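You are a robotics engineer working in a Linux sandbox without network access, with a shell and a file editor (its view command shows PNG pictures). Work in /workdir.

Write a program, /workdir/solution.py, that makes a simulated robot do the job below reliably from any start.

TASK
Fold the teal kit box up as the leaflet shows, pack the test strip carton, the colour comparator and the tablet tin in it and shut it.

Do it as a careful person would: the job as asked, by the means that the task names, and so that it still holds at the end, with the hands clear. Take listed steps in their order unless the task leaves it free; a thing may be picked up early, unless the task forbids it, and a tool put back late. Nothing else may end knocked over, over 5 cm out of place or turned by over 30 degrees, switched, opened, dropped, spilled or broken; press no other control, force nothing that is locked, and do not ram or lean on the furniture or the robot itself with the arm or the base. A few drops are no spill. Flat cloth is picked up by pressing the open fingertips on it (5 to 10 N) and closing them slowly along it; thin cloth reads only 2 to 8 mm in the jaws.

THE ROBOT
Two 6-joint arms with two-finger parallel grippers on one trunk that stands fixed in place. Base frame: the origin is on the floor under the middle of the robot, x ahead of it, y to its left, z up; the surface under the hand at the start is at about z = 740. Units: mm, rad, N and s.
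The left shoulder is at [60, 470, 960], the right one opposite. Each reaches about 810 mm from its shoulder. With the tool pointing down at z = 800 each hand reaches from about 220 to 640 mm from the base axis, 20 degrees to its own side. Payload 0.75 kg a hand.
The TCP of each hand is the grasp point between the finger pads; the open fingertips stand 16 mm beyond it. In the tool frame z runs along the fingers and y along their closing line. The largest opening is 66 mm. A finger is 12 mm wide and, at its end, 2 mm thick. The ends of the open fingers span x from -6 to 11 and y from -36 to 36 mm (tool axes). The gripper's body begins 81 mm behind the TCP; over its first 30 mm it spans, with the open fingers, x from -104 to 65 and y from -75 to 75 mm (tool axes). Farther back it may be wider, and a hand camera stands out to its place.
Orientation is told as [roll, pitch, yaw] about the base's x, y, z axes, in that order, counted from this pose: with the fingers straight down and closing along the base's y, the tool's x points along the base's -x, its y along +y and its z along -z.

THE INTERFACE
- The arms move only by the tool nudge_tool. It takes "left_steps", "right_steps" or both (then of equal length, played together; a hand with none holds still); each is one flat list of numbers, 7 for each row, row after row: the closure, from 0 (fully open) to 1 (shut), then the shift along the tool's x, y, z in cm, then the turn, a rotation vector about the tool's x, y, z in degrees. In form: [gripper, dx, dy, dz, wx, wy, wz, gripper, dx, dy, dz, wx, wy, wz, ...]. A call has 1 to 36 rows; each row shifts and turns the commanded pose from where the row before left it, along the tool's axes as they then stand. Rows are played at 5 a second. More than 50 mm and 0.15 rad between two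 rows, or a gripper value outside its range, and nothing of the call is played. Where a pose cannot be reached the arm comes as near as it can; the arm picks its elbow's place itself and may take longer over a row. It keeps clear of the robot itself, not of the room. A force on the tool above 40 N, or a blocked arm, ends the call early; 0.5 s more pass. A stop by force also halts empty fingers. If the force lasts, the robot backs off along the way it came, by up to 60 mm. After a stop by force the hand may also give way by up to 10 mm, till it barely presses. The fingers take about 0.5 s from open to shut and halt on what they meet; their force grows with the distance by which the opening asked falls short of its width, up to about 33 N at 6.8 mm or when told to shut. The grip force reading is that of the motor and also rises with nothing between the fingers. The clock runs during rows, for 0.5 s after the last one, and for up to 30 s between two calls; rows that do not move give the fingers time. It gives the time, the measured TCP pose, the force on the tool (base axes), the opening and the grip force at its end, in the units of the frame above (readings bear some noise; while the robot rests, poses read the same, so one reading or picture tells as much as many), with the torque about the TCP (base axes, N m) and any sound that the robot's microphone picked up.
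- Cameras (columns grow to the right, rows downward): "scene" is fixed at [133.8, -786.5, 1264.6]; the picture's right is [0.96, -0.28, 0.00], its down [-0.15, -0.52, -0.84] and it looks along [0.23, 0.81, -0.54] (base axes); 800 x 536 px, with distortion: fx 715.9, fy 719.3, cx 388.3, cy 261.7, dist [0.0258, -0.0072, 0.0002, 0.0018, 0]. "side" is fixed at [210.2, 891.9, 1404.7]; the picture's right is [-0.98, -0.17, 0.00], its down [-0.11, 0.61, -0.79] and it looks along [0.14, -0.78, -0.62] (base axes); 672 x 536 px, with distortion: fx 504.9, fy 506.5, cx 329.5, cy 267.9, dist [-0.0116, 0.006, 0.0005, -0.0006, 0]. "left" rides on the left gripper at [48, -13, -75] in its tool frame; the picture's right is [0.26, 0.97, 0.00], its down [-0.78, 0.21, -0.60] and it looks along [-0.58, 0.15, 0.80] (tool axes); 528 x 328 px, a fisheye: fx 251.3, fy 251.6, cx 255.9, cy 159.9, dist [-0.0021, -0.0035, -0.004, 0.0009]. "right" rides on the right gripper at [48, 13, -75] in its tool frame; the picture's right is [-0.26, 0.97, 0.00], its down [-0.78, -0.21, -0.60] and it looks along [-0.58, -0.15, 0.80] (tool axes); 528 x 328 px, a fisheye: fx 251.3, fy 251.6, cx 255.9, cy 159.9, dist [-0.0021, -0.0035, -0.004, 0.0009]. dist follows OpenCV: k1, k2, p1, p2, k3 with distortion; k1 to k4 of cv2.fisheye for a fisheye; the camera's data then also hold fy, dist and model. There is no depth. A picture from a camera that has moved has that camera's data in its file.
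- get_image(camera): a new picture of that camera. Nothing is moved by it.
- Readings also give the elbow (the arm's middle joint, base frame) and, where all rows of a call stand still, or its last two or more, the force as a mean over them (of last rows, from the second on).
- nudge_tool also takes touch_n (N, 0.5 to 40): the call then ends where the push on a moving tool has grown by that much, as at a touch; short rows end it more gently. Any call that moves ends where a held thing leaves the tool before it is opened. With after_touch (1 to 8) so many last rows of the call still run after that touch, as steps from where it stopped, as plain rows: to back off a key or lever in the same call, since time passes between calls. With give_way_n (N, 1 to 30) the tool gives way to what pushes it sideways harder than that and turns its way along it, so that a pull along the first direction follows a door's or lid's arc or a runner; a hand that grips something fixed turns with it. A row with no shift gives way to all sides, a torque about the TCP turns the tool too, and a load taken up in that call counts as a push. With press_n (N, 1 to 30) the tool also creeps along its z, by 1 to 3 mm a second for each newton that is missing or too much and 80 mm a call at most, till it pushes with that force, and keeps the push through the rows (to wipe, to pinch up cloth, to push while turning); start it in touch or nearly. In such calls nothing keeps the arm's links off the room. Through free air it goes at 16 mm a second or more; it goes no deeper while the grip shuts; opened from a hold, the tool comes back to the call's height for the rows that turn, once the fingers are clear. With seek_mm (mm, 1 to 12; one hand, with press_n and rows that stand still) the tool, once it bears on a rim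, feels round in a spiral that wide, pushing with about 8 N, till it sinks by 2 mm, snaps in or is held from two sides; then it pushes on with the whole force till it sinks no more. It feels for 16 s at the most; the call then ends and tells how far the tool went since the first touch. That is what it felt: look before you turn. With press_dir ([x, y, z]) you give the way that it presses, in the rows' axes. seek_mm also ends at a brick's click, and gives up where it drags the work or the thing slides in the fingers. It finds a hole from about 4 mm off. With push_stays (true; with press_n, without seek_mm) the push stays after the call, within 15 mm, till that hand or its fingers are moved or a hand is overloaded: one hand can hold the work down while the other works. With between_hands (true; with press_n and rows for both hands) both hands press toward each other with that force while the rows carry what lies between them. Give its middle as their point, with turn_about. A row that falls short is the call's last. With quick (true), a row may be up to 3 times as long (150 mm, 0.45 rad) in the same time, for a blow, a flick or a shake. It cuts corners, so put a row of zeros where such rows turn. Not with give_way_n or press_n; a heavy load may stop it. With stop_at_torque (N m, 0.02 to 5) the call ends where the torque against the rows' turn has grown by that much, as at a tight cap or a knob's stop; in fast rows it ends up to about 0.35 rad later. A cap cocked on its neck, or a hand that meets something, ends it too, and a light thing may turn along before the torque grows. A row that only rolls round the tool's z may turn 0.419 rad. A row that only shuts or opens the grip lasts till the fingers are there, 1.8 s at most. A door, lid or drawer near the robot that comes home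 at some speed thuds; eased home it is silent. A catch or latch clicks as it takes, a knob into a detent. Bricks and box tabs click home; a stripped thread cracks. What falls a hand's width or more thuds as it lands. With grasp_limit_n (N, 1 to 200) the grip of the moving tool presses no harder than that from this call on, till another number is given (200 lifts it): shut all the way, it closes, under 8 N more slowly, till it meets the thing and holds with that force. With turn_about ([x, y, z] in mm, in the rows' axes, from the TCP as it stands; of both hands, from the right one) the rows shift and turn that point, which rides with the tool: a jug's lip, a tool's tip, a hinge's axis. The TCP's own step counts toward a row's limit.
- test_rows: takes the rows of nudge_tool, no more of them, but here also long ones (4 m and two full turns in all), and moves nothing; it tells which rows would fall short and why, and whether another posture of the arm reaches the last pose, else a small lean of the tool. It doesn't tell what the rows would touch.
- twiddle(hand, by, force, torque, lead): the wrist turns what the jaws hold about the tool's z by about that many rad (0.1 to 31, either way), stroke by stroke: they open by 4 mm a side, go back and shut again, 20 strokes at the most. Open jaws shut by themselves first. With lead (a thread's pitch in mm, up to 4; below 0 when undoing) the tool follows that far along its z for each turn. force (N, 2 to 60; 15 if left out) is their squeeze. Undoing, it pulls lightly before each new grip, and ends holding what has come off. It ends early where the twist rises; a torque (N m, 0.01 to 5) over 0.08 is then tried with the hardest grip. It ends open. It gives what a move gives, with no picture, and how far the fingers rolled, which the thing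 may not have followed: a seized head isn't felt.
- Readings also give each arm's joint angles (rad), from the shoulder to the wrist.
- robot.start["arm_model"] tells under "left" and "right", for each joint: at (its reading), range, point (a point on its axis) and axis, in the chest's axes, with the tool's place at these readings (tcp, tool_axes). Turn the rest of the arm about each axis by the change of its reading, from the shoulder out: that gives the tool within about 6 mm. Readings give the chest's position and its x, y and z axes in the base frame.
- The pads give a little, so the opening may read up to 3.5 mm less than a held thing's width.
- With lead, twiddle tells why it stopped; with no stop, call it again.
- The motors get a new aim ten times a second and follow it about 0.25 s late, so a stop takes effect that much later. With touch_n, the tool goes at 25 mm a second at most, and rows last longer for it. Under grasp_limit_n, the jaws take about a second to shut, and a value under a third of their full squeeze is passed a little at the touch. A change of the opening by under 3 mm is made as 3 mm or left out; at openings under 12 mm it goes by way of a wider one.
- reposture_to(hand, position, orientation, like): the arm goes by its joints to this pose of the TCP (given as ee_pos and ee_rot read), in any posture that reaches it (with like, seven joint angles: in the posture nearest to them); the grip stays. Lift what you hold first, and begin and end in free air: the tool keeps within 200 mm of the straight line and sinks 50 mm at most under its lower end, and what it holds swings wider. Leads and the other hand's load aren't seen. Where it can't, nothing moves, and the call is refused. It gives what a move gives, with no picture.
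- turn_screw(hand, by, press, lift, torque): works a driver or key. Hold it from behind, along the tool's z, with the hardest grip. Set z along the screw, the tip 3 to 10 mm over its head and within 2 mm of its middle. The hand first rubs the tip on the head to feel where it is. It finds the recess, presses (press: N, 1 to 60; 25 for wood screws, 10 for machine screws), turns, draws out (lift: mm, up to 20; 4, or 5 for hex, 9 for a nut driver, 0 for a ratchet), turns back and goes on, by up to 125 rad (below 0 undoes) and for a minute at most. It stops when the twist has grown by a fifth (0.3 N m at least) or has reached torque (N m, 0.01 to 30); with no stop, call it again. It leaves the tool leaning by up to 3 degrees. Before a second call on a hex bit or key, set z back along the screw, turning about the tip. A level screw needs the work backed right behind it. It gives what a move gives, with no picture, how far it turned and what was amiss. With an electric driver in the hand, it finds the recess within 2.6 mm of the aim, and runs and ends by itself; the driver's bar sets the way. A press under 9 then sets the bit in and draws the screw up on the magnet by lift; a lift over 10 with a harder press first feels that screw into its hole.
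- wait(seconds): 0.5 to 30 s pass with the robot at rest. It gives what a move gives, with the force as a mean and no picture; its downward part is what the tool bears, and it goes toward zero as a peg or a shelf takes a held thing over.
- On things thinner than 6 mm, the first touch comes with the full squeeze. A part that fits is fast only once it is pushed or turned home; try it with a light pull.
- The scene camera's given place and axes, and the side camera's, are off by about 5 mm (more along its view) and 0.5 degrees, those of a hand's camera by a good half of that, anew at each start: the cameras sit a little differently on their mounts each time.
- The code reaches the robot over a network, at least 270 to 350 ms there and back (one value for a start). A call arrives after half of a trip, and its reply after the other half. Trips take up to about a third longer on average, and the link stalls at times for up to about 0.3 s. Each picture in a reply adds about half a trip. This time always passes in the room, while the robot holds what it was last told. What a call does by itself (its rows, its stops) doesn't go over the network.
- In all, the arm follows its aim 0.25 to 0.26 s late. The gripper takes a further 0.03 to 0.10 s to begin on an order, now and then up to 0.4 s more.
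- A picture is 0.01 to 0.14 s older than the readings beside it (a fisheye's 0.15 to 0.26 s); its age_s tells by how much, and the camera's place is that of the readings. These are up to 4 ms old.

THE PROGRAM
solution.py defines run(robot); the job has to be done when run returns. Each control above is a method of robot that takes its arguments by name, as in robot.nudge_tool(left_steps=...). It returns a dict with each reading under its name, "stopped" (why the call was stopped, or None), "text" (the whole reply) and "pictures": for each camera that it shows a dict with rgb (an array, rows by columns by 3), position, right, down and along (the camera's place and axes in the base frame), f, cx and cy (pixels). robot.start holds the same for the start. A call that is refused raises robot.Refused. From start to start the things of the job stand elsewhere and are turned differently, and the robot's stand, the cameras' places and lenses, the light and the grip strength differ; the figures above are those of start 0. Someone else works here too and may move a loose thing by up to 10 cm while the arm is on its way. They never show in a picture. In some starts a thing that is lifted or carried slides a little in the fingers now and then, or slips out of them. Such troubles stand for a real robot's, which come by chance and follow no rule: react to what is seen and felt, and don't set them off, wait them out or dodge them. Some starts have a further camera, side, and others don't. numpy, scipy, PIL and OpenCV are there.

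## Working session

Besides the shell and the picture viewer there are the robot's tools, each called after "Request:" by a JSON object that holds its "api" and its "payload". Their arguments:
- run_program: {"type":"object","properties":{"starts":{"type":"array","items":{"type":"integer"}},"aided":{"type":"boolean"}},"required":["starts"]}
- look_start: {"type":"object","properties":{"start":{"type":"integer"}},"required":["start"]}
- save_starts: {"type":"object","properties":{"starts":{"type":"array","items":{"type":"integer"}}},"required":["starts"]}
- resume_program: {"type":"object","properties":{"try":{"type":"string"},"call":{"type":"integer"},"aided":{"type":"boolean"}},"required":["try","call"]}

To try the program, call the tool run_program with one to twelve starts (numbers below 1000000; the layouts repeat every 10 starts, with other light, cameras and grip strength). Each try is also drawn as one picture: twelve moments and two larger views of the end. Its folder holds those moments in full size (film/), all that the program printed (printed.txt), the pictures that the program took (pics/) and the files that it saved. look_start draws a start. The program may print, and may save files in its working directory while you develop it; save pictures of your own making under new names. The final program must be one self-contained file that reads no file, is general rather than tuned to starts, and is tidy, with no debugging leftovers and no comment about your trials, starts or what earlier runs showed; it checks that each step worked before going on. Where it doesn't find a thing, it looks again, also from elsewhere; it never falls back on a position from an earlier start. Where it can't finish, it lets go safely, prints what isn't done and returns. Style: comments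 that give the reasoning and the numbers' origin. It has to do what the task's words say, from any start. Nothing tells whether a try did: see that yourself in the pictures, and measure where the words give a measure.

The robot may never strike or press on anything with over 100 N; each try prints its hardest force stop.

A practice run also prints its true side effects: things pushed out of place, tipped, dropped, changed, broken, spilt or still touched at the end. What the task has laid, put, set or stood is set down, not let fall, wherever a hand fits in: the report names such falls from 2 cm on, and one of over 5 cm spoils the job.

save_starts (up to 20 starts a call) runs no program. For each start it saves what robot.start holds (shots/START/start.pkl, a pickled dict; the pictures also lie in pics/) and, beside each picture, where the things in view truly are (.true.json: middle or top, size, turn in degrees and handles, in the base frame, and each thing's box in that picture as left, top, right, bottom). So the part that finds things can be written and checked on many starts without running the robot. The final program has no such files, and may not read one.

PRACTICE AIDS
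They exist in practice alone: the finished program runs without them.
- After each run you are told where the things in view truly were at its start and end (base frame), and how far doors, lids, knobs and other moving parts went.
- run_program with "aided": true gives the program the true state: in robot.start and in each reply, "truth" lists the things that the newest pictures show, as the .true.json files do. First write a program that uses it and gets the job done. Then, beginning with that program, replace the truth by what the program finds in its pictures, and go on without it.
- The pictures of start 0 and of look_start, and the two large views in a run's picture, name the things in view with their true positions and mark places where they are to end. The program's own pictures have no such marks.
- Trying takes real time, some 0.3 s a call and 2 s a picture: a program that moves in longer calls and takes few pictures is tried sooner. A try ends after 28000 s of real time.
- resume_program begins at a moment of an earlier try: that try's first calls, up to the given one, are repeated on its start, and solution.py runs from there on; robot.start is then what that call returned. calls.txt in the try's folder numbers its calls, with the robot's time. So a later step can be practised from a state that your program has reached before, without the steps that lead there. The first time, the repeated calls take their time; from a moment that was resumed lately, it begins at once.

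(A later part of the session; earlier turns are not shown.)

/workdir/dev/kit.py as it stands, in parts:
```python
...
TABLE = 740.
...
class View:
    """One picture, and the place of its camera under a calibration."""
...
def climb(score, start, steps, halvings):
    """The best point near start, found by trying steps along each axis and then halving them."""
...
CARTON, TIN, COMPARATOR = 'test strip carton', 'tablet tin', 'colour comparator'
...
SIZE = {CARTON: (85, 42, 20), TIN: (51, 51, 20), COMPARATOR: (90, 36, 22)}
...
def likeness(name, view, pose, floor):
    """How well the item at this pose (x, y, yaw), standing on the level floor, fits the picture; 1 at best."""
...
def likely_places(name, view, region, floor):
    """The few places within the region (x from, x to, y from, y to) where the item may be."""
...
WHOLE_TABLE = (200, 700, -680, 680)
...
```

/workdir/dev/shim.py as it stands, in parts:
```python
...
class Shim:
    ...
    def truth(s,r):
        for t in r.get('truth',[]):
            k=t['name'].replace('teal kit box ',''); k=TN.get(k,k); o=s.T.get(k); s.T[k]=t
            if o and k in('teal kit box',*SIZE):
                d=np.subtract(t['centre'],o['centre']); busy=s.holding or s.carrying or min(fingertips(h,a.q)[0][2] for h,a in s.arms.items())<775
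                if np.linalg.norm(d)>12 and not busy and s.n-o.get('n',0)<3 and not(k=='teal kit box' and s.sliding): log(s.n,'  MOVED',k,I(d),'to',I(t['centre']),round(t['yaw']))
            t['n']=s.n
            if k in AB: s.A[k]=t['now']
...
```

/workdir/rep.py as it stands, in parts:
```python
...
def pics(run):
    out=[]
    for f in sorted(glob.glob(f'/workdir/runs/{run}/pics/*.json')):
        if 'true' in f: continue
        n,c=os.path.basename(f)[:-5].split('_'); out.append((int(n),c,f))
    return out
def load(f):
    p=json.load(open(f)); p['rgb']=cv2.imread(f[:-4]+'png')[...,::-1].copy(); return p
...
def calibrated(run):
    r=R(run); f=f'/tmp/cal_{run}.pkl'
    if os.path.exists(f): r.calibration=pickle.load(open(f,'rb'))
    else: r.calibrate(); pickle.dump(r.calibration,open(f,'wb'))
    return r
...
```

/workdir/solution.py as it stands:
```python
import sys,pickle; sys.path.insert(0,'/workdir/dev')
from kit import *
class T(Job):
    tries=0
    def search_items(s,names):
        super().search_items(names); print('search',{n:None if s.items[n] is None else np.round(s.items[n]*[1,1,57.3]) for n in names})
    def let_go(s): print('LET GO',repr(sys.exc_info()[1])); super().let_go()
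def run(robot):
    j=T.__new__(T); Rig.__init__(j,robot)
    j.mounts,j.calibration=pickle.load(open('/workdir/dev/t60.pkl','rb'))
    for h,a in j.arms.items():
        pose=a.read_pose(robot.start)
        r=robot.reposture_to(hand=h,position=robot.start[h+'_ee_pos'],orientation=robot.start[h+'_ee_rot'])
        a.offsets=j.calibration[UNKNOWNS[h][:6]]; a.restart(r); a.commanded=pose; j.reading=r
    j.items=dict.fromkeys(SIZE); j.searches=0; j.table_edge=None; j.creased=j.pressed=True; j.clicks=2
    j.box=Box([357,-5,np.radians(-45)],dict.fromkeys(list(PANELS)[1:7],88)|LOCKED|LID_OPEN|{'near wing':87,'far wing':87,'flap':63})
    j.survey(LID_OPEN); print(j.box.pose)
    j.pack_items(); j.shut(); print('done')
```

Request:
{"api": "resume_program", "payload": {"try": "076_start60", "call": 702}}

```text
start 60: the program ran to its end; ended at 2212 s after 273 calls; force stops 0; side effects: none; picture: runs/080_start60/film.png
truly, at the start (base frame, mm): teal kit box middle [334.0, 2.0, 741.0], turned -17.0 degrees; test strip carton middle [312.0, -346.0, 750.0], turned 74.0 degrees; teal kit box inside top [334.0, 4.0, 743.0], turned -17.0 degrees; colour comparator middle [425.0, 517.0, 751.0], turned 155.0 degrees; tablet tin middle [423.0, -353.0, 750.0], turned -89.0 degrees; teal kit box back wall middle [365.0, 106.0, 741.0], turned to -0.0 degrees (shut 90.0, open 0.0); teal kit box left back ear middle [243.0, 143.0, 741.0], turned to 0.0 degrees (shut 90.0, open 0.0); teal kit box lid middle [395.0, 204.0, 741.0], turned to 0.0 degrees (shut 90.0, open 0.0); teal kit box left lid wing middle [284.0, 242.0, 741.0], turned to 0.0 degrees (shut 90.0, open 0.0); teal kit box left side middle [211.0, 40.0, 741.0], turned to 0.0 degrees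 (shut 90.0, open 0.0); teal kit box wall top middle [293.0, -130.0, 741.0], turned to -0.0 degrees (shut 90.0, open 0.0); teal kit box inner wall middle [284.0, -158.0, 741.0], turned to -0.0 degrees (shut 90.0, open 0.0); teal kit box front wall middle [302.0, -101.0, 741.0], turned to -0.0 degrees (shut 90.0, open 0.0); teal kit box right back ear middle [487.0, 68.0, 741.0], turned to 0.0 degrees (shut 90.0, open 0.0); teal kit box right lid wing middle [509.0, 173.0, 741.0], turned to 0.0 degrees (shut 90.0, open 0.0); teal kit box right front ear middle [424.0, -138.0, 741.0], turned to -0.0 degrees (shut 90.0, open 0.0)
truly, at the end (base frame, mm): teal kit box middle [365.0, -8.0, 741.0], turned -6.0 degrees; test strip carton middle [401.0, -38.0, 753.0], turned -6.0 degrees; teal kit box inside top [365.0, -7.0, 743.0], turned -6.0 degrees; colour comparator middle [404.0, 22.0, 754.0], turned 176.0 degrees; tablet tin middle [312.0, -1.0, 753.0], turned -87.0 degrees; teal kit box wall top middle [357.0, -86.0, 794.0], turned to 90.6 degrees (shut 90.0, open 0.0); teal kit box lid flap middle [358.0, -79.0, 773.0], turned to 86.4 degrees (shut 90.0, open 0.0); teal kit box front wall middle [357.0, -90.0, 768.0], turned to 89.5 degrees (shut 90.0, open 0.0); teal kit box lid middle [366.0, -1.0, 795.0], turned to 92.0 degrees (shut 90.0, open 0.0); teal kit box right lid wing middle [462.0, -15.0, 775.0], turned to 88.0 degrees (shut 90.0, open 0.0); teal kit box right side middle [466.0, -19.0, 768.0], turned to 89.3 degrees (shut 90.0, open 0.0); teal kit box left lid wing middle [268.0, 5.0, 775.0], turned to 88.0 degrees (shut 90.0, open 0.0); teal kit box left side middle [263.0, 2.0, 768.0], turned to 89.3 degrees (shut 90.0, open 0.0); teal kit box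 back wall middle [373.0, 74.0, 768.0], turned to 87.6 degrees (shut 90.0, open 0.0); teal kit box right back ear middle [445.0, 62.0, 768.0], turned to 89.4 degrees (shut 90.0, open 0.0); teal kit box left back ear middle [301.0, 77.0, 768.0], turned to 89.4 degrees (shut 90.0, open 0.0)
truly, parts that move: teal kit box back wall turns from 90 (shut) to 0 (open) degrees: -0 at the start, -0 to 90.5 on the way, 87.6 at the end; teal kit box left back ear turns from 90 (shut) to 0 (open) degrees: 0 at the start, 0 to 90 on the way, 89.4 at the end; teal kit box lid turns from 90 (shut) to 0 (open) degrees: 0 at the start, -0.8 to 92 on the way, 92 at the end; teal kit box left lid wing turns from 90 (shut) to 0 (open) degrees: 0 at the start, 0 to 88.1 on the way, 88 at the end; teal kit box left side turns from 90 (shut) to 0 (open) degrees: 0 at the start, 0 to 89.3 on the way, 89.3 at the end; teal kit box wall top turns from 90 (shut) to 0 (open) degrees: -0 at the start, -0 to 90.6 on the way, 90.6 at the end; teal kit box inner wall turns from 90 (shut) to 0 (open) degrees: -0 at the start, -0 to 91.1 on the way, 90.6 at the end; teal kit box front wall turns from 90 (shut) to 0 (open) degrees: -0 at the start, -0 to 90.3 on the way, 89.5 at the end
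[361.66606575  -5.71782148  -0.77873777]
search {'test strip carton': array([374., -55., -46.])}
search {'colour comparator': array([414., 598., 153.])}
search {'tablet tin': array([323.,  35.,   0.])}
done
```

```bash
cd /workdir; cp keep/kit_1350.py solution.py; md5sum solution.py dev/kit.py; cat > marg.py <<'E'
import sys
from rep import *
from multiprocessing import Pool
def cands(name,views,region,floor=TABLE):
    def fit(views,pose): return sum(max(0,likeness(name,v,pose,floor)-.2) for v in views)
    yaws,steps=([0],(4,4,0)) if name==TIN else (np.arange(-np.pi,np.pi,np.pi/12),(4,4,.1))
    out=[]
    for view in views:
        for place in likely_places(name,view,region,floor):
            start=max(([*place,yaw] for yaw in yaws),key=lambda p:fit([view],p))
            pose,value=climb(lambda p:fit([view],p),start,steps,1)
            if value>.2:
                showing=[o for o in views if likeness(name,o,pose,floor)>.1]
                pose,value=climb(lambda p:fit(showing,p),pose,steps,3)
                out.append((value,pose,sorted((round(float(likeness(name,v,pose,floor)),2) for v in showing),reverse=True)))
    return sorted(out,key=lambda c:-c[0])
def one(s):
    cv2.setNumThreads(1)
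    run=f'077_start{s}'; r=calibrated(run); P=[p for p in pics(run) if p[0]>0]
    k=[i for i,p in enumerate(P) if p[1]=='scene']
    # the first search: the last overview before 28 hand pictures
    i=next(a for a,b in zip(k,k[1:]) if b-a>28)
    V=[View(c,load(f),r.mounts,r.calibration) for n,c,f in P[i-2:i+29]]
    T=util.truth(s%10); L=[]
    for n in SIZE:
        C=cands(n,V,WHOLE_TABLE); t=np.array(T[n]['centre'][:2])
        true=[c for c in C if np.linalg.norm(c[1][:2]-t)<20]; false=[c for c in C if np.linalg.norm(c[1][:2]-t)>=45]
        L.append(f"{s} {n[-6:]} true {true[0][0]:.2f} {true[0][2][:6]}" if true else f'{s} {n} NONE')
        if false: L[-1]+=f" | false {false[0][0]:.2f} at {np.round(false[0][1][:2])} {false[0][2][:6]}"
    return '\n'.join(L)
if __name__=='__main__':
    with Pool(4) as p:
        for o in p.imap(one,[60,*range(70,80)]): print(o,flush=True)
E
OMP_NUM_THREADS=1 python3 marg.py
```

```text
dab671f94b6b933248350dc5d8e0ffe2  solution.py
dab671f94b6b933248350dc5d8e0ffe2  dev/kit.py
60 carton true 2.61 [0.96, 0.67, 0.65, 0.62, 0.53, 0.35]
60 et tin true 3.52 [0.95, 0.94, 0.93, 0.87, 0.83] | false 0.40 at [ 232. -200.] [0.45, 0.3, 0.25, 0.15]
60 arator true 3.08 [0.92, 0.9, 0.81, 0.69, 0.66, 0.3]
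70 carton true 1.91 [0.97, 0.67, 0.44, 0.37, 0.36, 0.3]
70 et tin true 2.60 [0.91, 0.83, 0.81, 0.79, 0.26, 0.14]
70 arator true 3.33 [0.87, 0.87, 0.86, 0.85, 0.55, 0.53]
71 carton true 2.68 [0.99, 0.98, 0.62, 0.55, 0.48, 0.25]
71 et tin true 2.62 [0.92, 0.87, 0.84, 0.62, 0.31, 0.26]
71 arator true 4.35 [0.89, 0.89, 0.88, 0.86, 0.79, 0.68]
72 carton true 3.10 [1.02, 0.99, 0.99, 0.61, 0.39, 0.31]
72 et tin true 3.27 [0.96, 0.95, 0.95, 0.92, 0.38, 0.31]
72 arator true 3.35 [0.89, 0.87, 0.86, 0.69, 0.51, 0.48]
73 carton true 5.71 [0.98, 0.98, 0.96, 0.95, 0.95, 0.95]
73 et tin true 3.35 [0.94, 0.92, 0.86, 0.84, 0.79, 0.14]
73 arator true 1.99 [0.93, 0.92, 0.42, 0.38, 0.34, 0.2]
74 carton true 2.43 [0.92, 0.61, 0.59, 0.58, 0.47, 0.36]
74 et tin true 3.42 [0.93, 0.89, 0.82, 0.8, 0.77, 0.41]
74 arator true 2.66 [0.93, 0.66, 0.65, 0.64, 0.54, 0.35]
75 carton true 3.32 [1.01, 0.98, 0.81, 0.63, 0.59, 0.43]
75 et tin true 3.23 [0.96, 0.95, 0.85, 0.8, 0.39, 0.34] | false 0.29 at [694.  98.] [0.49, 0.13, 0.11]
75 arator true 3.02 [0.94, 0.94, 0.9, 0.81, 0.43]
76 carton true 2.44 [1.0, 0.98, 0.55, 0.4, 0.35, 0.31]
76 et tin true 2.72 [0.91, 0.89, 0.88, 0.84, 0.1]
76 arator true 2.45 [0.92, 0.91, 0.58, 0.52, 0.51]
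77 carton true 7.13 [1.0, 1.0, 1.0, 1.0, 0.99, 0.98]
77 et tin true 3.66 [0.96, 0.95, 0.93, 0.92, 0.9, 0.2] | false 0.44 at [668. 100.] [0.64]
77 arator true 4.36 [0.91, 0.91, 0.9, 0.64, 0.56, 0.49]
78 carton true 2.64 [0.97, 0.96, 0.58, 0.54, 0.4, 0.39]
78 et tin true 2.04 [0.95, 0.92, 0.77, 0.2, 0.17]
78 arator true 5.22 [0.93, 0.93, 0.92, 0.92, 0.9, 0.76]
79 carton true 4.68 [0.98, 0.98, 0.97, 0.93, 0.92, 0.9]
79 et tin true 2.48 [0.96, 0.95, 0.94, 0.38, 0.24, 0.15]
79 arator true 3.51 [0.92, 0.88, 0.83, 0.82, 0.71, 0.54]
```

Request:
{"api": "run_program", "payload": {"starts": [80,81,82,83,84,85,86,87,88,89], "aided": false}}

```text
start 80: the program ran to its end; ended at 1595 s after 588 calls; force stops 0; side effects: none; picture: runs/081_start80/film.png
truly, at the start (base frame, mm): teal kit box middle [334.0, 2.0, 741.0], turned -17.0 degrees; test strip carton middle [312.0, -346.0, 750.0], turned 74.0 degrees; teal kit box inside top [334.0, 4.0, 743.0], turned -17.0 degrees; colour comparator middle [425.0, 517.0, 751.0], turned 155.0 degrees; tablet tin middle [423.0, -353.0, 750.0], turned -89.0 degrees; teal kit box back wall middle [365.0, 106.0, 741.0], turned to -0.0 degrees (shut 90.0, open 0.0); teal kit box left back ear middle [243.0, 143.0, 741.0], turned to 0.0 degrees (shut 90.0, open 0.0); teal kit box lid middle [395.0, 204.0, 741.0], turned to 0.0 degrees (shut 90.0, open 0.0); teal kit box inner wall middle [284.0, -158.0, 741.0], turned to -0.0 degrees (shut 90.0, open 0.0); teal kit box left side middle [211.0, 40.0, 741.0], turned to 0.0 degrees (shut 90.0, open 0.0); teal kit box wall top middle [293.0, -130.0, 741.0], turned to -0.0 degrees (shut 90.0, open 0.0); teal kit box right front ear middle [424.0, -138.0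, 741.0], turned to -0.0 degrees (shut 90.0, open 0.0); teal kit box right back ear middle [487.0, 68.0, 741.0], turned to 0.0 degrees (shut 90.0, open 0.0); teal kit box left lid wing middle [284.0, 242.0, 741.0], turned to 0.0 degrees (shut 90.0, open 0.0); teal kit box front wall middle [302.0, -101.0, 741.0], turned to -0.0 degrees (shut 90.0, open 0.0); teal kit box right side middle [456.0, -35.0, 741.0], turned to 0.0 degrees (shut 90.0, open 0.0)
truly, at the end (base frame, mm): teal kit box middle [366.0, -9.0, 741.0], turned -6.0 degrees; test strip carton middle [401.0, -39.0, 753.0], turned -6.0 degrees; teal kit box inside top [366.0, -8.0, 743.0], turned -6.0 degrees; colour comparator middle [404.0, 19.0, 754.0], turned 173.0 degrees; teal kit box wall top middle [358.0, -87.0, 794.0], turned to 90.8 degrees (shut 90.0, open 0.0); teal kit box lid flap middle [359.0, -80.0, 773.0], turned to 86.4 degrees (shut 90.0, open 0.0); teal kit box front wall middle [357.0, -91.0, 768.0], turned to 89.5 degrees (shut 90.0, open 0.0); teal kit box inner wall middle [358.0, -84.0, 768.0], turned to 89.7 degrees (shut 90.0, open 0.0); teal kit box right front ear middle [430.0, -95.0, 768.0], turned to 89.6 degrees (shut 90.0, open 0.0); teal kit box left front ear middle [286.0, -80.0, 768.0], turned to 89.6 degrees (shut 90.0, open 0.0); teal kit box lid middle [367.0, -2.0, 795.0], turned to 92.1 degrees (shut 90.0, open 0.0); teal kit box right lid wing middle [464.0, -16.0, 774.0], turned to 87.9 degrees (shut 90.0, open 0.0); teal kit box right side middle [467.0, -20.0, 768.0], turned to 89.3 degrees (shut 90.0, open 0.0); teal kit box left lid wing middle [269.0, 5.0, 774.0], turned to 88.5 degrees (shut 90.0, open 0.0); teal kit box left side middle [265.0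, 1.0, 768.0], turned to 89.3 degrees (shut 90.0, open 0.0); teal kit box back wall middle [375.0, 73.0, 768.0], turned to 87.6 degrees (shut 90.0, open 0.0)
truly, parts that move: teal kit box back wall turns from 90 (shut) to 0 (open) degrees: -0 at the start, -0.2 to 90.5 on the way, 87.6 at the end; teal kit box left back ear turns from 90 (shut) to 0 (open) degrees: 0 at the start, -2.3 to 145 on the way, 89.4 at the end; teal kit box lid turns from 90 (shut) to 0 (open) degrees: 0 at the start, -6.9 to 92.1 on the way, 92.1 at the end; teal kit box inner wall turns from 90 (shut) to 0 (open) degrees: -0 at the start, -0 to 109.9 on the way, 89.7 at the end; teal kit box left side turns from 90 (shut) to 0 (open) degrees: 0 at the start, 0 to 135.6 on the way, 89.3 at the end; teal kit box wall top turns from 90 (shut) to 0 (open) degrees: -0 at the start, -0 to 106.3 on the way, 90.8 at the end; teal kit box right front ear turns from 90 (shut) to 0 (open) degrees: -0 at the start, -0.4 to 149.7 on the way, 89.6 at the end; teal kit box right back ear turns from 90 (shut) to 0 (open) degrees: 0 at the start, -0.1 to 149.4 on the way, 89.4 at the end

start 81: the program ran to its end; ended at 1664 s after 623 calls; force stops 0; side effects: none; picture: runs/081_start81/film.png
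truly, at the start (base frame, mm): teal kit box middle [410.0, -64.0, 741.0], turned 30.0 degrees; test strip carton middle [358.0, -438.0, 750.0], turned 83.0 degrees; teal kit box inside top [409.0, -62.0, 743.0], turned 30.0 degrees; colour comparator middle [447.0, 292.0, 751.0], turned -91.0 degrees; tablet tin middle [485.0, -324.0, 750.0], turned 111.0 degrees; teal kit box back wall middle [355.0, 30.0, 741.0], turned to -0.0 degrees (shut 90.0, open 0.0); teal kit box lid middle [303.0, 119.0, 741.0], turned to -0.0 degrees (shut 90.0, open 0.0); teal kit box left back ear middle [245.0, -36.0, 741.0], turned to 0.0 degrees (shut 90.0, open 0.0); teal kit box right back ear middle [466.0, 94.0, 741.0], turned to 0.0 degrees (shut 90.0, open 0.0); teal kit box left lid wing middle [200.0, 62.0, 741.0], turned to 0.0 degrees (shut 90.0, open 0.0); teal kit box right lid wing middle [402.0, 181.0, 741.0], turned to 0.0 degrees (shut 90.0, open 0.0); teal kit box left side middle [299.0, -129.0, 741.0], turned to 0.0 degrees (shut 90.0, open 0.0); teal kit box right side middle [520.0, 1.0, 741.0], turned to 0.0 degrees (shut 90.0, open 0.0); teal kit box lid flap middle [253.0, 203.0, 741.0], turned to 0.0 degrees (shut 90.0, open 0.0); teal kit box front wall middle [465.0, -157.0, 741.0], turned to -0.0 degrees (shut 90.0, open 0.0); teal kit box inner wall middle [495.0, -208.0, 741.0], turned to -0.0 degrees (shut 90.0, open 0.0)
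truly, at the end (base frame, mm): teal kit box middle [367.0, -2.0, 741.0], turned -6.0 degrees; test strip carton middle [399.0, -33.0, 753.0], turned -6.0 degrees; teal kit box inside top [367.0, 0.0, 743.0], turned -6.0 degrees; colour comparator middle [401.0, 27.0, 754.0], turned -6.0 degrees; tablet tin middle [312.0, 4.0, 753.0], turned 112.0 degrees; teal kit box wall top middle [359.0, -80.0, 794.0], turned to 90.8 degrees (shut 90.0, open 0.0); teal kit box lid flap middle [359.0, -72.0, 773.0], turned to 86.4 degrees (shut 90.0, open 0.0); teal kit box front wall middle [358.0, -84.0, 768.0], turned to 89.5 degrees (shut 90.0, open 0.0); teal kit box inner wall middle [359.0, -77.0, 768.0], turned to 89.7 degrees (shut 90.0, open 0.0); teal kit box right front ear middle [431.0, -88.0, 768.0], turned to 89.6 degrees (shut 90.0, open 0.0); teal kit box left front ear middle [286.0, -72.0, 768.0], turned to 89.6 degrees (shut 90.0, open 0.0); teal kit box lid middle [368.0, 5.0, 795.0], turned to 92.1 degrees (shut 90.0, open 0.0); teal kit box right lid wing middle [465.0, -9.0, 774.0], turned to 87.9 degrees (shut 90.0, open 0.0); teal kit box right side middle [468.0, -13.0, 768.0], turned to 89.3 degrees (shut 90.0, open 0.0); teal kit box left lid wing middle [270.0, 12.0, 774.0], turned to 87.9 degrees (shut 90.0, open 0.0); teal kit box left side middle [266.0, 9.0, 768.0], turned to 89.3 degrees (shut 90.0, open 0.0)
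truly, parts that move: teal kit box back wall turns from 90 (shut) to 0 (open) degrees: -0 at the start, -0.1 to 90.5 on the way, 87.6 at the end; teal kit box lid turns from 90 (shut) to 0 (open) degrees: -0 at the start, -5.5 to 92.1 on the way, 92.1 at the end; teal kit box left back ear turns from 90 (shut) to 0 (open) degrees: 0 at the start, -1.4 to 146.5 on the way, 89.4 at the end; teal kit box right back ear turns from 90 (shut) to 0 (open) degrees: 0 at the start, -0.3 to 149 on the way, 89.4 at the end; teal kit box left lid wing turns from 90 (shut) to 0 (open) degrees: 0 at the start, 0 to 148.3 on the way, 87.9 at the end; teal kit box right lid wing turns from 90 (shut) to 0 (open) degrees: 0 at the start, 0 to 147.9 on the way, 87.9 at the end; teal kit box left side turns from 90 (shut) to 0 (open) degrees: 0 at the start, 0 to 135 on the way, 89.3 at the end; teal kit box right side turns from 90 (shut) to 0 (open) degrees: 0 at the start, 0 to 134.3 on the way, 89.3 at the end

start 82: the program ran to its end; ended at 1799 s after 700 calls; force stops 0; side effects: none; picture: runs/081_start82/film.png
truly, at the start (base frame, mm): teal kit box middle [346.0, -6.0, 741.0], turned 5.0 degrees; test strip carton middle [358.0, -247.0, 750.0], turned -178.0 degrees; teal kit box inside top [346.0, -4.0, 743.0], turned 5.0 degrees; colour comparator middle [433.0, 404.0, 751.0], turned 116.0 degrees; tablet tin middle [469.0, -274.0, 750.0], turned 74.0 degrees; teal kit box inner wall middle [360.0, -173.0, 741.0], turned to -0.0 degrees (shut 90.0, open 0.0); teal kit box wall top middle [358.0, -144.0, 741.0], turned to -0.0 degrees (shut 90.0, open 0.0); teal kit box back wall middle [337.0, 102.0, 741.0], turned to -0.0 degrees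 (shut 90.0, open 0.0); teal kit box front wall middle [355.0, -114.0, 741.0], turned to -0.0 degrees (shut 90.0, open 0.0); teal kit box lid middle [328.0, 204.0, 741.0], turned to 0.0 degrees (shut 90.0, open 0.0); teal kit box right front ear middle [483.0, -103.0, 741.0], turned to -0.0 degrees (shut 90.0, open 0.0); teal kit box left back ear middle [209.0, 90.0, 741.0], turned to 0.0 degrees (shut 90.0, open 0.0); teal kit box right back ear middle [465.0, 112.0, 741.0], turned to 0.0 degrees (shut 90.0, open 0.0); teal kit box left front ear middle [227.0, -124.0, 741.0], turned to -0.0 degrees (shut 90.0, open 0.0); teal kit box left lid wing middle [211.0, 198.0, 741.0], turned to 0.0 degrees (shut 90.0, open 0.0); teal kit box right lid wing middle [445.0, 218.0, 741.0], turned to 0.0 degrees (shut 90.0, open 0.0)
truly, at the end (base frame, mm): teal kit box middle [363.0, -5.0, 741.0], turned -6.0 degrees; test strip carton middle [398.0, -35.0, 753.0], turned 173.0 degrees; teal kit box inside top [363.0, -3.0, 743.0], turned -6.0 degrees; colour comparator middle [401.0, 25.0, 754.0], turned 173.0 degrees; tablet tin middle [311.0, -1.0, 753.0], turned 75.0 degrees; teal kit box wall top middle [355.0, -83.0, 795.0], turned to 89.4 degrees (shut 90.0, open 0.0); teal kit box front wall middle [354.0, -86.0, 768.0], turned to 89.5 degrees (shut 90.0, open 0.0); teal kit box inner wall middle [355.0, -79.0, 769.0], turned to 89.9 degrees (shut 90.0, open 0.0); teal kit box lid flap middle [355.0, -74.0, 767.0], turned to 85.6 degrees (shut 90.0, open 0.0); teal kit box right front ear middle [427.0, -90.0, 768.0], turned to 89.6 degrees (shut 90.0, open 0.0); teal kit box left front ear middle [283.0, -75.0, 768.0], turned to 89.6 degrees (shut 90.0, open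 0.0); teal kit box lid middle [364.0, 2.0, 792.0], turned to 94.2 degrees (shut 90.0, open 0.0); teal kit box right lid wing middle [461.0, -11.0, 771.0], turned to 88.0 degrees (shut 90.0, open 0.0); teal kit box right side middle [464.0, -16.0, 768.0], turned to 89.6 degrees (shut 90.0, open 0.0); teal kit box left lid wing middle [267.0, 10.0, 771.0], turned to 88.6 degrees (shut 90.0, open 0.0); teal kit box left side middle [262.0, 6.0, 768.0], turned to 89.6 degrees (shut 90.0, open 0.0)
truly, parts that move: teal kit box inner wall turns from 90 (shut) to 0 (open) degrees: -0 at the start, -0 to 109.2 on the way, 89.9 at the end; teal kit box wall top turns from 90 (shut) to 0 (open) degrees: -0 at the start, -0 to 106.7 on the way, 89.4 at the end; teal kit box back wall turns from 90 (shut) to 0 (open) degrees: -0 at the start, -0.3 to 90.5 on the way, 87.7 at the end; teal kit box front wall turns from 90 (shut) to 0 (open) degrees: -0 at the start, -0.1 to 90 on the way, 89.5 at the end; teal kit box lid turns from 90 (shut) to 0 (open) degrees: 0 at the start, -9.8 to 94.2 on the way, 94.2 at the end; teal kit box right front ear turns from 90 (shut) to 0 (open) degrees: -0 at the start, -0.3 to 149.4 on the way, 89.6 at the end; teal kit box left back ear turns from 90 (shut) to 0 (open) degrees: 0 at the start, -4.6 to 146.2 on the way, 89.6 at the end; teal kit box right back ear turns from 90 (shut) to 0 (open) degrees: 0 at the start, 0 to 150 on the way, 89.6 at the end

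start 83: the program ran to its end; ended at 1734 s after 656 calls; force stops 0; side effects: none; picture: runs/081_start83/film.png
truly, at the start (base frame, mm): teal kit box middle [451.0, 79.0, 741.0], turned 11.0 degrees; test strip carton middle [594.0, -320.0, 750.0], turned -121.0 degrees; teal kit box inside top [451.0, 81.0, 743.0], turned 11.0 degrees; colour comparator middle [417.0, 489.0, 751.0], turned -21.0 degrees; tablet tin middle [535.0, -223.0, 750.0], turned -105.0 degrees; teal kit box left front ear middle [347.0, -52.0, 741.0], turned to -0.0 degrees (shut 90.0, open 0.0); teal kit box left side middle [326.0, 54.0, 741.0], turned to 0.0 degrees (shut 90.0, open 0.0); teal kit box wall top middle [479.0, -57.0, 741.0], turned to -0.0 degrees (shut 90.0, open 0.0); teal kit box inner wall middle [484.0, -85.0, 741.0], turned to -0.0 degrees (shut 90.0, open 0.0); teal kit box front wall middle [473.0, -27.0, 741.0], turned to -0.0 degrees (shut 90.0, open 0.0); teal kit box left back ear middle [305.0, 159.0, 741.0], turned to 0.0 degrees (shut 90.0, open 0.0); teal kit box back wall middle [430.0, 185.0, 741.0], turned to -0.0 degrees (shut 90.0, open 0.0); teal kit box left lid wing middle [294.0, 266.0, 741.0], turned to 0.0 degrees (shut 90.0, open 0.0); teal kit box lid middle [410.0, 286.0, 741.0], turned to 0.0 degrees (shut 90.0, open 0.0); teal kit box right front ear middle [598.0, -1.0, 741.0], turned to -0.0 degrees (shut 90.0, open 0.0); teal kit box right back ear middle [556.0, 210.0, 741.0], turned to 0.0 degrees (shut 90.0, open 0.0)
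truly, at the end (base frame, mm): teal kit box middle [365.0, -7.0, 741.0], turned -6.0 degrees; test strip carton middle [397.0, -35.0, 753.0], turned 174.0 degrees; teal kit box inside top [366.0, -5.0, 743.0], turned -6.0 degrees; colour comparator middle [405.0, 24.0, 754.0], turned -5.0 degrees; tablet tin middle [312.0, -1.0, 753.0], turned -103.0 degrees; teal kit box wall top middle [358.0, -85.0, 794.0], turned to 90.9 degrees (shut 90.0, open 0.0); teal kit box lid flap middle [359.0, -77.0, 773.0], turned to 86.4 degrees (shut 90.0, open 0.0); teal kit box front wall middle [357.0, -88.0, 768.0], turned to 89.5 degrees (shut 90.0, open 0.0); teal kit box inner wall middle [358.0, -81.0, 768.0], turned to 89.6 degrees (shut 90.0, open 0.0); teal kit box right front ear middle [430.0, -92.0, 768.0], turned to 89.6 degrees (shut 90.0, open 0.0); teal kit box left front ear middle [286.0, -78.0, 768.0], turned to 89.6 degrees (shut 90.0, open 0.0); teal kit box lid middle [366.0, 1.0, 795.0], turned to 92.1 degrees (shut 90.0, open 0.0); teal kit box right lid wing middle [463.0, -12.0, 774.0], turned to 87.9 degrees (shut 90.0, open 0.0); teal kit box right side middle [467.0, -17.0, 768.0], turned to 89.3 degrees (shut 90.0, open 0.0); teal kit box left lid wing middle [269.0, 7.0, 774.0], turned to 88.4 degrees (shut 90.0, open 0.0); teal kit box left side middle [264.0, 3.0, 768.0], turned to 89.3 degrees (shut 90.0, open 0.0)
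truly, parts that move: teal kit box left front ear turns from 90 (shut) to 0 (open) degrees: -0 at the start, -2.7 to 147.7 on the way, 89.6 at the end; teal kit box left side turns from 90 (shut) to 0 (open) degrees: 0 at the start, 0 to 135.8 on the way, 89.3 at the end; teal kit box wall top turns from 90 (shut) to 0 (open) degrees: -0 at the start, -0 to 104.4 on the way, 90.9 at the end; teal kit box inner wall turns from 90 (shut) to 0 (open) degrees: -0 at the start, -0 to 109.3 on the way, 89.6 at the end; teal kit box front wall turns from 90 (shut) to 0 (open) degrees: -0 at the start, -0.1 to 90.2 on the way, 89.5 at the end; teal kit box left back ear turns from 90 (shut) to 0 (open) degrees: 0 at the start, -2.7 to 149.4 on the way, 89.4 at the end; teal kit box back wall turns from 90 (shut) to 0 (open) degrees: -0 at the start, -0.5 to 90.5 on the way, 87.6 at the end; teal kit box left lid wing turns from 90 (shut) to 0 (open) degrees: 0 at the start, -0.1 to 149.3 on the way, 88.4 at the end

start 84: the program ran to its end; ended at 1703 s after 640 calls; force stops 0; side effects: none; picture: runs/081_start84/film.png
truly, at the start (base frame, mm): teal kit box middle [376.0, -27.0, 741.0], turned -6.0 degrees; test strip carton middle [318.0, -272.0, 750.0], turned -11.0 degrees; teal kit box inside top [376.0, -26.0, 743.0], turned -6.0 degrees; colour comparator middle [326.0, 389.0, 751.0], turned 124.0 degrees; tablet tin middle [527.0, -296.0, 750.0], turned 23.0 degrees; teal kit box left back ear middle [259.0, 92.0, 741.0], turned to 0.0 degrees (shut 90.0, open 0.0); teal kit box wall top middle [362.0, -165.0, 741.0], turned to -0.0 degrees (shut 90.0, open 0.0); teal kit box inner wall middle [359.0, -194.0, 741.0], turned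 to -0.0 degrees (shut 90.0, open 0.0); teal kit box front wall middle [365.0, -135.0, 741.0], turned to -0.0 degrees (shut 90.0, open 0.0); teal kit box left front ear middle [238.0, -122.0, 741.0], turned to -0.0 degrees (shut 90.0, open 0.0); teal kit box left lid wing middle [280.0, 198.0, 741.0], turned to 0.0 degrees (shut 90.0, open 0.0); teal kit box left side middle [248.0, -15.0, 741.0], turned to 0.0 degrees (shut 90.0, open 0.0); teal kit box back wall middle [387.0, 80.0, 741.0], turned to -0.0 degrees (shut 90.0, open 0.0); teal kit box lid middle [397.0, 183.0, 741.0], turned to 0.0 degrees (shut 90.0, open 0.0); teal kit box right front ear middle [493.0, -147.0, 741.0], turned to -0.0 degrees (shut 90.0, open 0.0); teal kit box right side middle [503.0, -40.0, 741.0], turned to 0.0 degrees (shut 90.0, open 0.0)
truly, at the end (base frame, mm): teal kit box middle [368.0, 0.0, 741.0], turned -5.0 degrees; test strip carton middle [401.0, -28.0, 753.0], turned -6.0 degrees; teal kit box inside top [368.0, 1.0, 743.0], turned -5.0 degrees; colour comparator middle [405.0, 26.0, 754.0], turned 176.0 degrees; tablet tin middle [317.0, 8.0, 753.0], turned 24.0 degrees; teal kit box wall top middle [361.0, -78.0, 794.0], turned to 91.0 degrees (shut 90.0, open 0.0); teal kit box front wall middle [361.0, -82.0, 768.0], turned to 89.5 degrees (shut 90.0, open 0.0); teal kit box lid flap middle [362.0, -71.0, 771.0], turned to 85.6 degrees (shut 90.0, open 0.0); teal kit box inner wall middle [361.0, -75.0, 768.0], turned to 89.5 degrees (shut 90.0, open 0.0); teal kit box right front ear middle [433.0, -85.0, 768.0], turned to 89.6 degrees (shut 90.0, open 0.0); teal kit box left front ear middle [289.0, -72.0, 768.0], turned to 89.6 degrees (shut 90.0, open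 0.0); teal kit box lid middle [369.0, 7.0, 794.0], turned to 92.8 degrees (shut 90.0, open 0.0); teal kit box right lid wing middle [466.0, -5.0, 773.0], turned to 88.0 degrees (shut 90.0, open 0.0); teal kit box right side middle [470.0, -10.0, 768.0], turned to 89.4 degrees (shut 90.0, open 0.0); teal kit box left lid wing middle [271.0, 13.0, 773.0], turned to 88.0 degrees (shut 90.0, open 0.0); teal kit box left side middle [267.0, 9.0, 768.0], turned to 89.4 degrees (shut 90.0, open 0.0)
truly, parts that move: teal kit box left back ear turns from 90 (shut) to 0 (open) degrees: 0 at the start, -1.4 to 144.9 on the way, 89.5 at the end; teal kit box wall top turns from 90 (shut) to 0 (open) degrees: -0 at the start, -0 to 106.2 on the way, 91 at the end; teal kit box inner wall turns from 90 (shut) to 0 (open) degrees: -0 at the start, -0 to 109.6 on the way, 89.5 at the end; teal kit box front wall turns from 90 (shut) to 0 (open) degrees: -0 at the start, -0.1 to 91.2 on the way, 89.5 at the end; teal kit box left front ear turns from 90 (shut) to 0 (open) degrees: -0 at the start, -1.4 to 146.7 on the way, 89.6 at the end; teal kit box left lid wing turns from 90 (shut) to 0 (open) degrees: 0 at the start, 0 to 147.5 on the way, 88 at the end; teal kit box left side turns from 90 (shut) to 0 (open) degrees: 0 at the start, 0 to 135 on the way, 89.4 at the end; teal kit box back wall turns from 90 (shut) to 0 (open) degrees: -0 at the start, -0.6 to 90.5 on the way, 87.6 at the end

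start 85: the program ran to its end; ended at 1738 s after 635 calls; force stops 0; side effects: none; picture: runs/081_start85/film.png
truly, at the start (base frame, mm): teal kit box middle [428.0, 2.0, 741.0], turned 22.0 degrees; test strip carton middle [418.0, -370.0, 750.0], turned 155.0 degrees; teal kit box inside top [428.0, 4.0, 743.0], turned 22.0 degrees; colour comparator middle [411.0, 429.0, 751.0], turned 11.0 degrees; tablet tin middle [570.0, -250.0, 750.0], turned 2.0 degrees; teal kit box back wall middle [387.0, 102.0, 741.0], turned to -0.0 degrees (shut 90.0, open 0.0); teal kit box lid middle [348.0, 198.0, 741.0], turned to -0.0 degrees (shut 90.0, open 0.0); teal kit box right back ear middle [506.0, 150.0, 741.0], turned to 0.0 degrees (shut 90.0, open 0.0); teal kit box right lid wing middle [455.0, 245.0, 741.0], turned to 0.0 degrees (shut 90.0, open 0.0); teal kit box left back ear middle [269.0, 53.0, 741.0], turned to 0.0 degrees (shut 90.0, open 0.0); teal kit box left lid wing middle [238.0, 156.0, 741.0], turned to 0.0 degrees (shut 90.0, open 0.0); teal kit box right side middle [547.0, 51.0, 741.0], turned to 0.0 degrees (shut 90.0, open 0.0); teal kit box lid flap middle [311.0, 289.0, 741.0], turned to 0.0 degrees (shut 90.0, open 0.0); teal kit box left side middle [310.0, -47.0, 741.0], turned to 0.0 degrees (shut 90.0, open 0.0); teal kit box left front ear middle [351.0, -146.0, 741.0], turned to -0.0 degrees (shut 90.0, open 0.0); teal kit box front wall middle [470.0, -98.0, 741.0], turned to -0.0 degrees (shut 90.0, open 0.0)
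truly, at the end (base frame, mm): teal kit box middle [363.0, -1.0, 741.0], turned -5.0 degrees; test strip carton middle [395.0, -30.0, 753.0], turned 175.0 degrees; teal kit box inside top [364.0, 0.0, 743.0], turned -5.0 degrees; colour comparator middle [401.0, 28.0, 754.0], turned -5.0 degrees; tablet tin middle [310.0, 2.0, 753.0], turned 4.0 degrees; teal kit box wall top middle [357.0, -79.0, 795.0], turned to 87.5 degrees (shut 90.0, open 0.0); teal kit box lid flap middle [357.0, -71.0, 774.0], turned to 87.6 degrees (shut 90.0, open 0.0); teal kit box front wall middle [356.0, -83.0, 768.0], turned to 89.5 degrees (shut 90.0, open 0.0); teal kit box inner wall middle [357.0, -76.0, 769.0], turned to 91.7 degrees (shut 90.0, open 0.0); teal kit box right front ear middle [429.0, -86.0, 768.0], turned to 89.6 degrees (shut 90.0, open 0.0); teal kit box left front ear middle [284.0, -73.0, 768.0], turned to 89.6 degrees (shut 90.0, open 0.0); teal kit box lid middle [364.0, 6.0, 795.0], turned to 92.0 degrees (shut 90.0, open 0.0); teal kit box right lid wing middle [461.0, -6.0, 775.0], turned to 87.9 degrees (shut 90.0, open 0.0); teal kit box right side middle [465.0, -10.0, 768.0], turned to 89.3 degrees (shut 90.0, open 0.0); teal kit box left lid wing middle [266.0, 11.0, 775.0], turned to 87.9 degrees (shut 90.0, open 0.0); teal kit box left side middle [262.0, 8.0, 768.0], turned to 89.3 degrees (shut 90.0, open 0.0)
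truly, parts that move: teal kit box back wall turns from 90 (shut) to 0 (open) degrees: -0 at the start, -0.5 to 90.5 on the way, 87.6 at the end; teal kit box lid turns from 90 (shut) to 0 (open) degrees: -0 at the start, -9.6 to 92 on the way, 92 at the end; teal kit box right back ear turns from 90 (shut) to 0 (open) degrees: 0 at the start, -0.5 to 148.6 on the way, 89.4 at the end; teal kit box right lid wing turns from 90 (shut) to 0 (open) degrees: 0 at the start, 0 to 146.2 on the way, 87.9 at the end; teal kit box left back ear turns from 90 (shut) to 0 (open) degrees: 0 at the start, -3.9 to 147 on the way, 89.4 at the end; teal kit box left lid wing turns from 90 (shut) to 0 (open) degrees: 0 at the start, 0 to 146.7 on the way, 87.9 at the end; teal kit box right side turns from 90 (shut) to 0 (open) degrees: 0 at the start, 0 to 134.4 on the way, 89.3 at the end; teal kit box lid flap turns from 90 (shut) to 0 (open) degrees: 0 at the start, -22.6 to 106.4 on the way, 87.6 at the end

start 86: the program ran to its end; ended at 1680 s after 637 calls; force stops 0; side effects: none; picture: runs/081_start86/film.png
truly, at the start (base frame, mm): teal kit box middle [410.0, 38.0, 741.0], turned 9.0 degrees; test strip carton middle [412.0, -226.0, 750.0], turned -16.0 degrees; teal kit box inside top [409.0, 40.0, 743.0], turned 9.0 degrees; colour comparator middle [421.0, 496.0, 751.0], turned -142.0 degrees; tablet tin middle [292.0, -171.0, 750.0], turned -179.0 degrees; teal kit box lid middle [377.0, 247.0, 741.0], turned to 0.0 degrees (shut 90.0, open 0.0); teal kit box back wall middle [393.0, 145.0, 741.0], turned to -0.0 degrees (shut 90.0, open 0.0); teal kit box left lid wing middle [261.0, 232.0, 741.0], turned to 0.0 degrees (shut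 90.0, open 0.0); teal kit box left back ear middle [267.0, 125.0, 741.0], turned to 0.0 degrees (shut 90.0, open 0.0); teal kit box right lid wing middle [493.0, 268.0, 741.0], turned to 0.0 degrees (shut 90.0, open 0.0); teal kit box lid flap middle [362.0, 344.0, 741.0], turned to 0.0 degrees (shut 90.0, open 0.0); teal kit box right back ear middle [520.0, 164.0, 741.0], turned to 0.0 degrees (shut 90.0, open 0.0); teal kit box left front ear middle [300.0, -88.0, 741.0], turned to -0.0 degrees (shut 90.0, open 0.0); teal kit box left side middle [283.0, 18.0, 741.0], turned to 0.0 degrees (shut 90.0, open 0.0); teal kit box right side middle [536.0, 58.0, 741.0], turned to 0.0 degrees (shut 90.0, open 0.0); teal kit box wall top middle [431.0, -98.0, 741.0], turned to -0.0 degrees (shut 90.0, open 0.0)
truly, at the end (base frame, mm): teal kit box middle [368.0, -7.0, 741.0], turned -6.0 degrees; teal kit box inside top [368.0, -5.0, 743.0], turned -6.0 degrees; colour comparator middle [408.0, 23.0, 754.0], turned 173.0 degrees; tablet tin middle [316.0, -1.0, 753.0], turned -175.0 degrees; teal kit box wall top middle [360.0, -85.0, 794.0], turned to 91.7 degrees (shut 90.0, open 0.0); teal kit box front wall middle [360.0, -88.0, 768.0], turned to 89.5 degrees (shut 90.0, open 0.0); teal kit box lid flap middle [361.0, -77.0, 771.0], turned to 85.7 degrees (shut 90.0, open 0.0); teal kit box inner wall middle [361.0, -81.0, 768.0], turned to 88.8 degrees (shut 90.0, open 0.0); teal kit box left front ear middle [288.0, -77.0, 768.0], turned to 89.6 degrees (shut 90.0, open 0.0); teal kit box lid middle [369.0, 0.0, 794.0], turned to 92.8 degrees (shut 90.0, open 0.0); teal kit box right lid wing middle [466.0, -12.0, 773.0], turned to 88.0 degrees (shut 90.0,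 open 0.0); teal kit box right side middle [469.0, -17.0, 768.0], turned to 89.4 degrees (shut 90.0, open 0.0); teal kit box left lid wing middle [271.0, 7.0, 773.0], turned to 88.0 degrees (shut 90.0, open 0.0); teal kit box left side middle [267.0, 4.0, 768.0], turned to 89.4 degrees (shut 90.0, open 0.0); teal kit box back wall middle [376.0, 76.0, 768.0], turned to 87.8 degrees (shut 90.0, open 0.0); teal kit box right back ear middle [448.0, 64.0, 768.0], turned to 89.7 degrees (shut 90.0, open 0.0)
truly, parts that move: teal kit box lid turns from 90 (shut) to 0 (open) degrees: 0 at the start, -5.1 to 92.8 on the way, 92.8 at the end; teal kit box back wall turns from 90 (shut) to 0 (open) degrees: -0 at the start, -1.5 to 90.5 on the way, 87.8 at the end; teal kit box left lid wing turns from 90 (shut) to 0 (open) degrees: 0 at the start, 0 to 144 on the way, 88 at the end; teal kit box left back ear turns from 90 (shut) to 0 (open) degrees: 0 at the start, -3.5 to 146.8 on the way, 89.7 at the end; teal kit box right lid wing turns from 90 (shut) to 0 (open) degrees: 0 at the start, 0 to 143.1 on the way, 88 at the end; teal kit box lid flap turns from 90 (shut) to 0 (open) degrees: 0 at the start, -15.3 to 116.9 on the way, 85.7 at the end; teal kit box right back ear turns from 90 (shut) to 0 (open) degrees: 0 at the start, -0.8 to 149.8 on the way, 89.7 at the end; teal kit box left front ear turns from 90 (shut) to 0 (open) degrees: -0 at the start, -3.5 to 146 on the way, 89.6 at the end

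start 87: the program ran to its end; ended at 1632 s after 629 calls; force stops 0; side effects: none; picture: runs/081_start87/film.png
truly, at the start (base frame, mm): teal kit box middle [390.0, -102.0, 741.0], turned -8.0 degrees; test strip carton middle [604.0, -270.0, 750.0], turned 143.0 degrees; teal kit box inside top [390.0, -100.0, 743.0], turned -8.0 degrees; colour comparator middle [507.0, 349.0, 751.0], turned -95.0 degrees; tablet tin middle [379.0, -441.0, 750.0], turned -24.0 degrees; teal kit box back wall middle [405.0, 5.0, 741.0], turned to -0.0 degrees (shut 90.0, open 0.0); teal kit box left back ear middle [278.0, 23.0, 741.0], turned to 0.0 degrees (shut 90.0, open 0.0); teal kit box lid middle [420.0, 107.0, 741.0], turned to 0.0 degrees (shut 90.0, open 0.0); teal kit box left lid wing middle [304.0, 127.0, 741.0], turned to 0.0 degrees (shut 90.0, open 0.0); teal kit box left side middle [263.0, -84.0, 741.0], turned to 0.0 degrees (shut 90.0, open 0.0); teal kit box inner wall middle [366.0, -268.0, 741.0], turned to -0.0 degrees (shut 90.0, open 0.0); teal kit box wall top middle [370.0, -239.0, 741.0], turned to -0.0 degrees (shut 90.0, open 0.0); teal kit box front wall middle [374.0, -209.0, 741.0], turned to -0.0 degrees (shut 90.0, open 0.0); teal kit box right back ear middle [532.0, -14.0, 741.0], turned to 0.0 degrees (shut 90.0, open 0.0); teal kit box lid flap middle [434.0, 205.0, 741.0], turned to 0.0 degrees (shut 90.0, open 0.0); teal kit box right lid wing middle [537.0, 94.0, 741.0], turned to 0.0 degrees (shut 90.0, open 0.0)
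truly, at the end (base frame, mm): teal kit box middle [354.0, 0.0, 741.0], turned -6.0 degrees; test strip carton middle [383.0, -30.0, 753.0], turned 174.0 degrees; teal kit box inside top [354.0, 1.0, 743.0], turned -6.0 degrees; colour comparator middle [388.0, 30.0, 754.0], turned -6.0 degrees; teal kit box wall top middle [346.0, -78.0, 795.0], turned to 89.7 degrees (shut 90.0, open 0.0); teal kit box lid flap middle [346.0, -71.0, 773.0], turned to 86.4 degrees (shut 90.0, open 0.0); teal kit box front wall middle [345.0, -82.0, 768.0], turned to 89.5 degrees (shut 90.0, open 0.0); teal kit box inner wall middle [346.0, -75.0, 768.0], turned to 90.8 degrees (shut 90.0, open 0.0); teal kit box right front ear middle [418.0, -86.0, 768.0], turned to 89.6 degrees (shut 90.0, open 0.0); teal kit box left front ear middle [273.0, -70.0, 768.0], turned to 89.6 degrees (shut 90.0, open 0.0); teal kit box lid middle [355.0, 7.0, 795.0], turned to 92.0 degrees (shut 90.0, open 0.0); teal kit box right lid wing middle [452.0, -7.0, 775.0], turned to 87.9 degrees (shut 90.0, open 0.0); teal kit box right side middle [455.0, -11.0, 768.0], turned to 89.3 degrees (shut 90.0, open 0.0); teal kit box left lid wing middle [257.0, 14.0, 775.0], turned to 87.9 degrees (shut 90.0, open 0.0); teal kit box left side middle [253.0, 11.0, 768.0], turned to 89.3 degrees (shut 90.0, open 0.0); teal kit box back wall middle [363.0, 82.0, 768.0], turned to 87.6 degrees (shut 90.0, open 0.0)
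truly, parts that move: teal kit box back wall turns from 90 (shut) to 0 (open) degrees: -0 at the start, -0.1 to 90.5 on the way, 87.6 at the end; teal kit box left back ear turns from 90 (shut) to 0 (open) degrees: 0 at the start, -3 to 145.3 on the way, 89.5 at the end; teal kit box lid turns from 90 (shut) to 0 (open) degrees: 0 at the start, -9.4 to 92 on the way, 92 at the end; teal kit box left lid wing turns from 90 (shut) to 0 (open) degrees: 0 at the start, -0.5 to 147.3 on the way, 87.9 at the end; teal kit box left side turns from 90 (shut) to 0 (open) degrees: 0 at the start, 0 to 136 on the way, 89.3 at the end; teal kit box inner wall turns from 90 (shut) to 0 (open) degrees: -0 at the start, -0 to 109 on the way, 90.8 at the end; teal kit box wall top turns from 90 (shut) to 0 (open) degrees: -0 at the start, -0 to 103.2 on the way, 89.7 at the end; teal kit box front wall turns from 90 (shut) to 0 (open) degrees: -0 at the start, -0.1 to 90.4 on the way, 89.5 at the end

start 88: the program ran to its end; ended at 1604 s after 608 calls; force stops 0; side effects: none; picture: runs/081_start88/film.png
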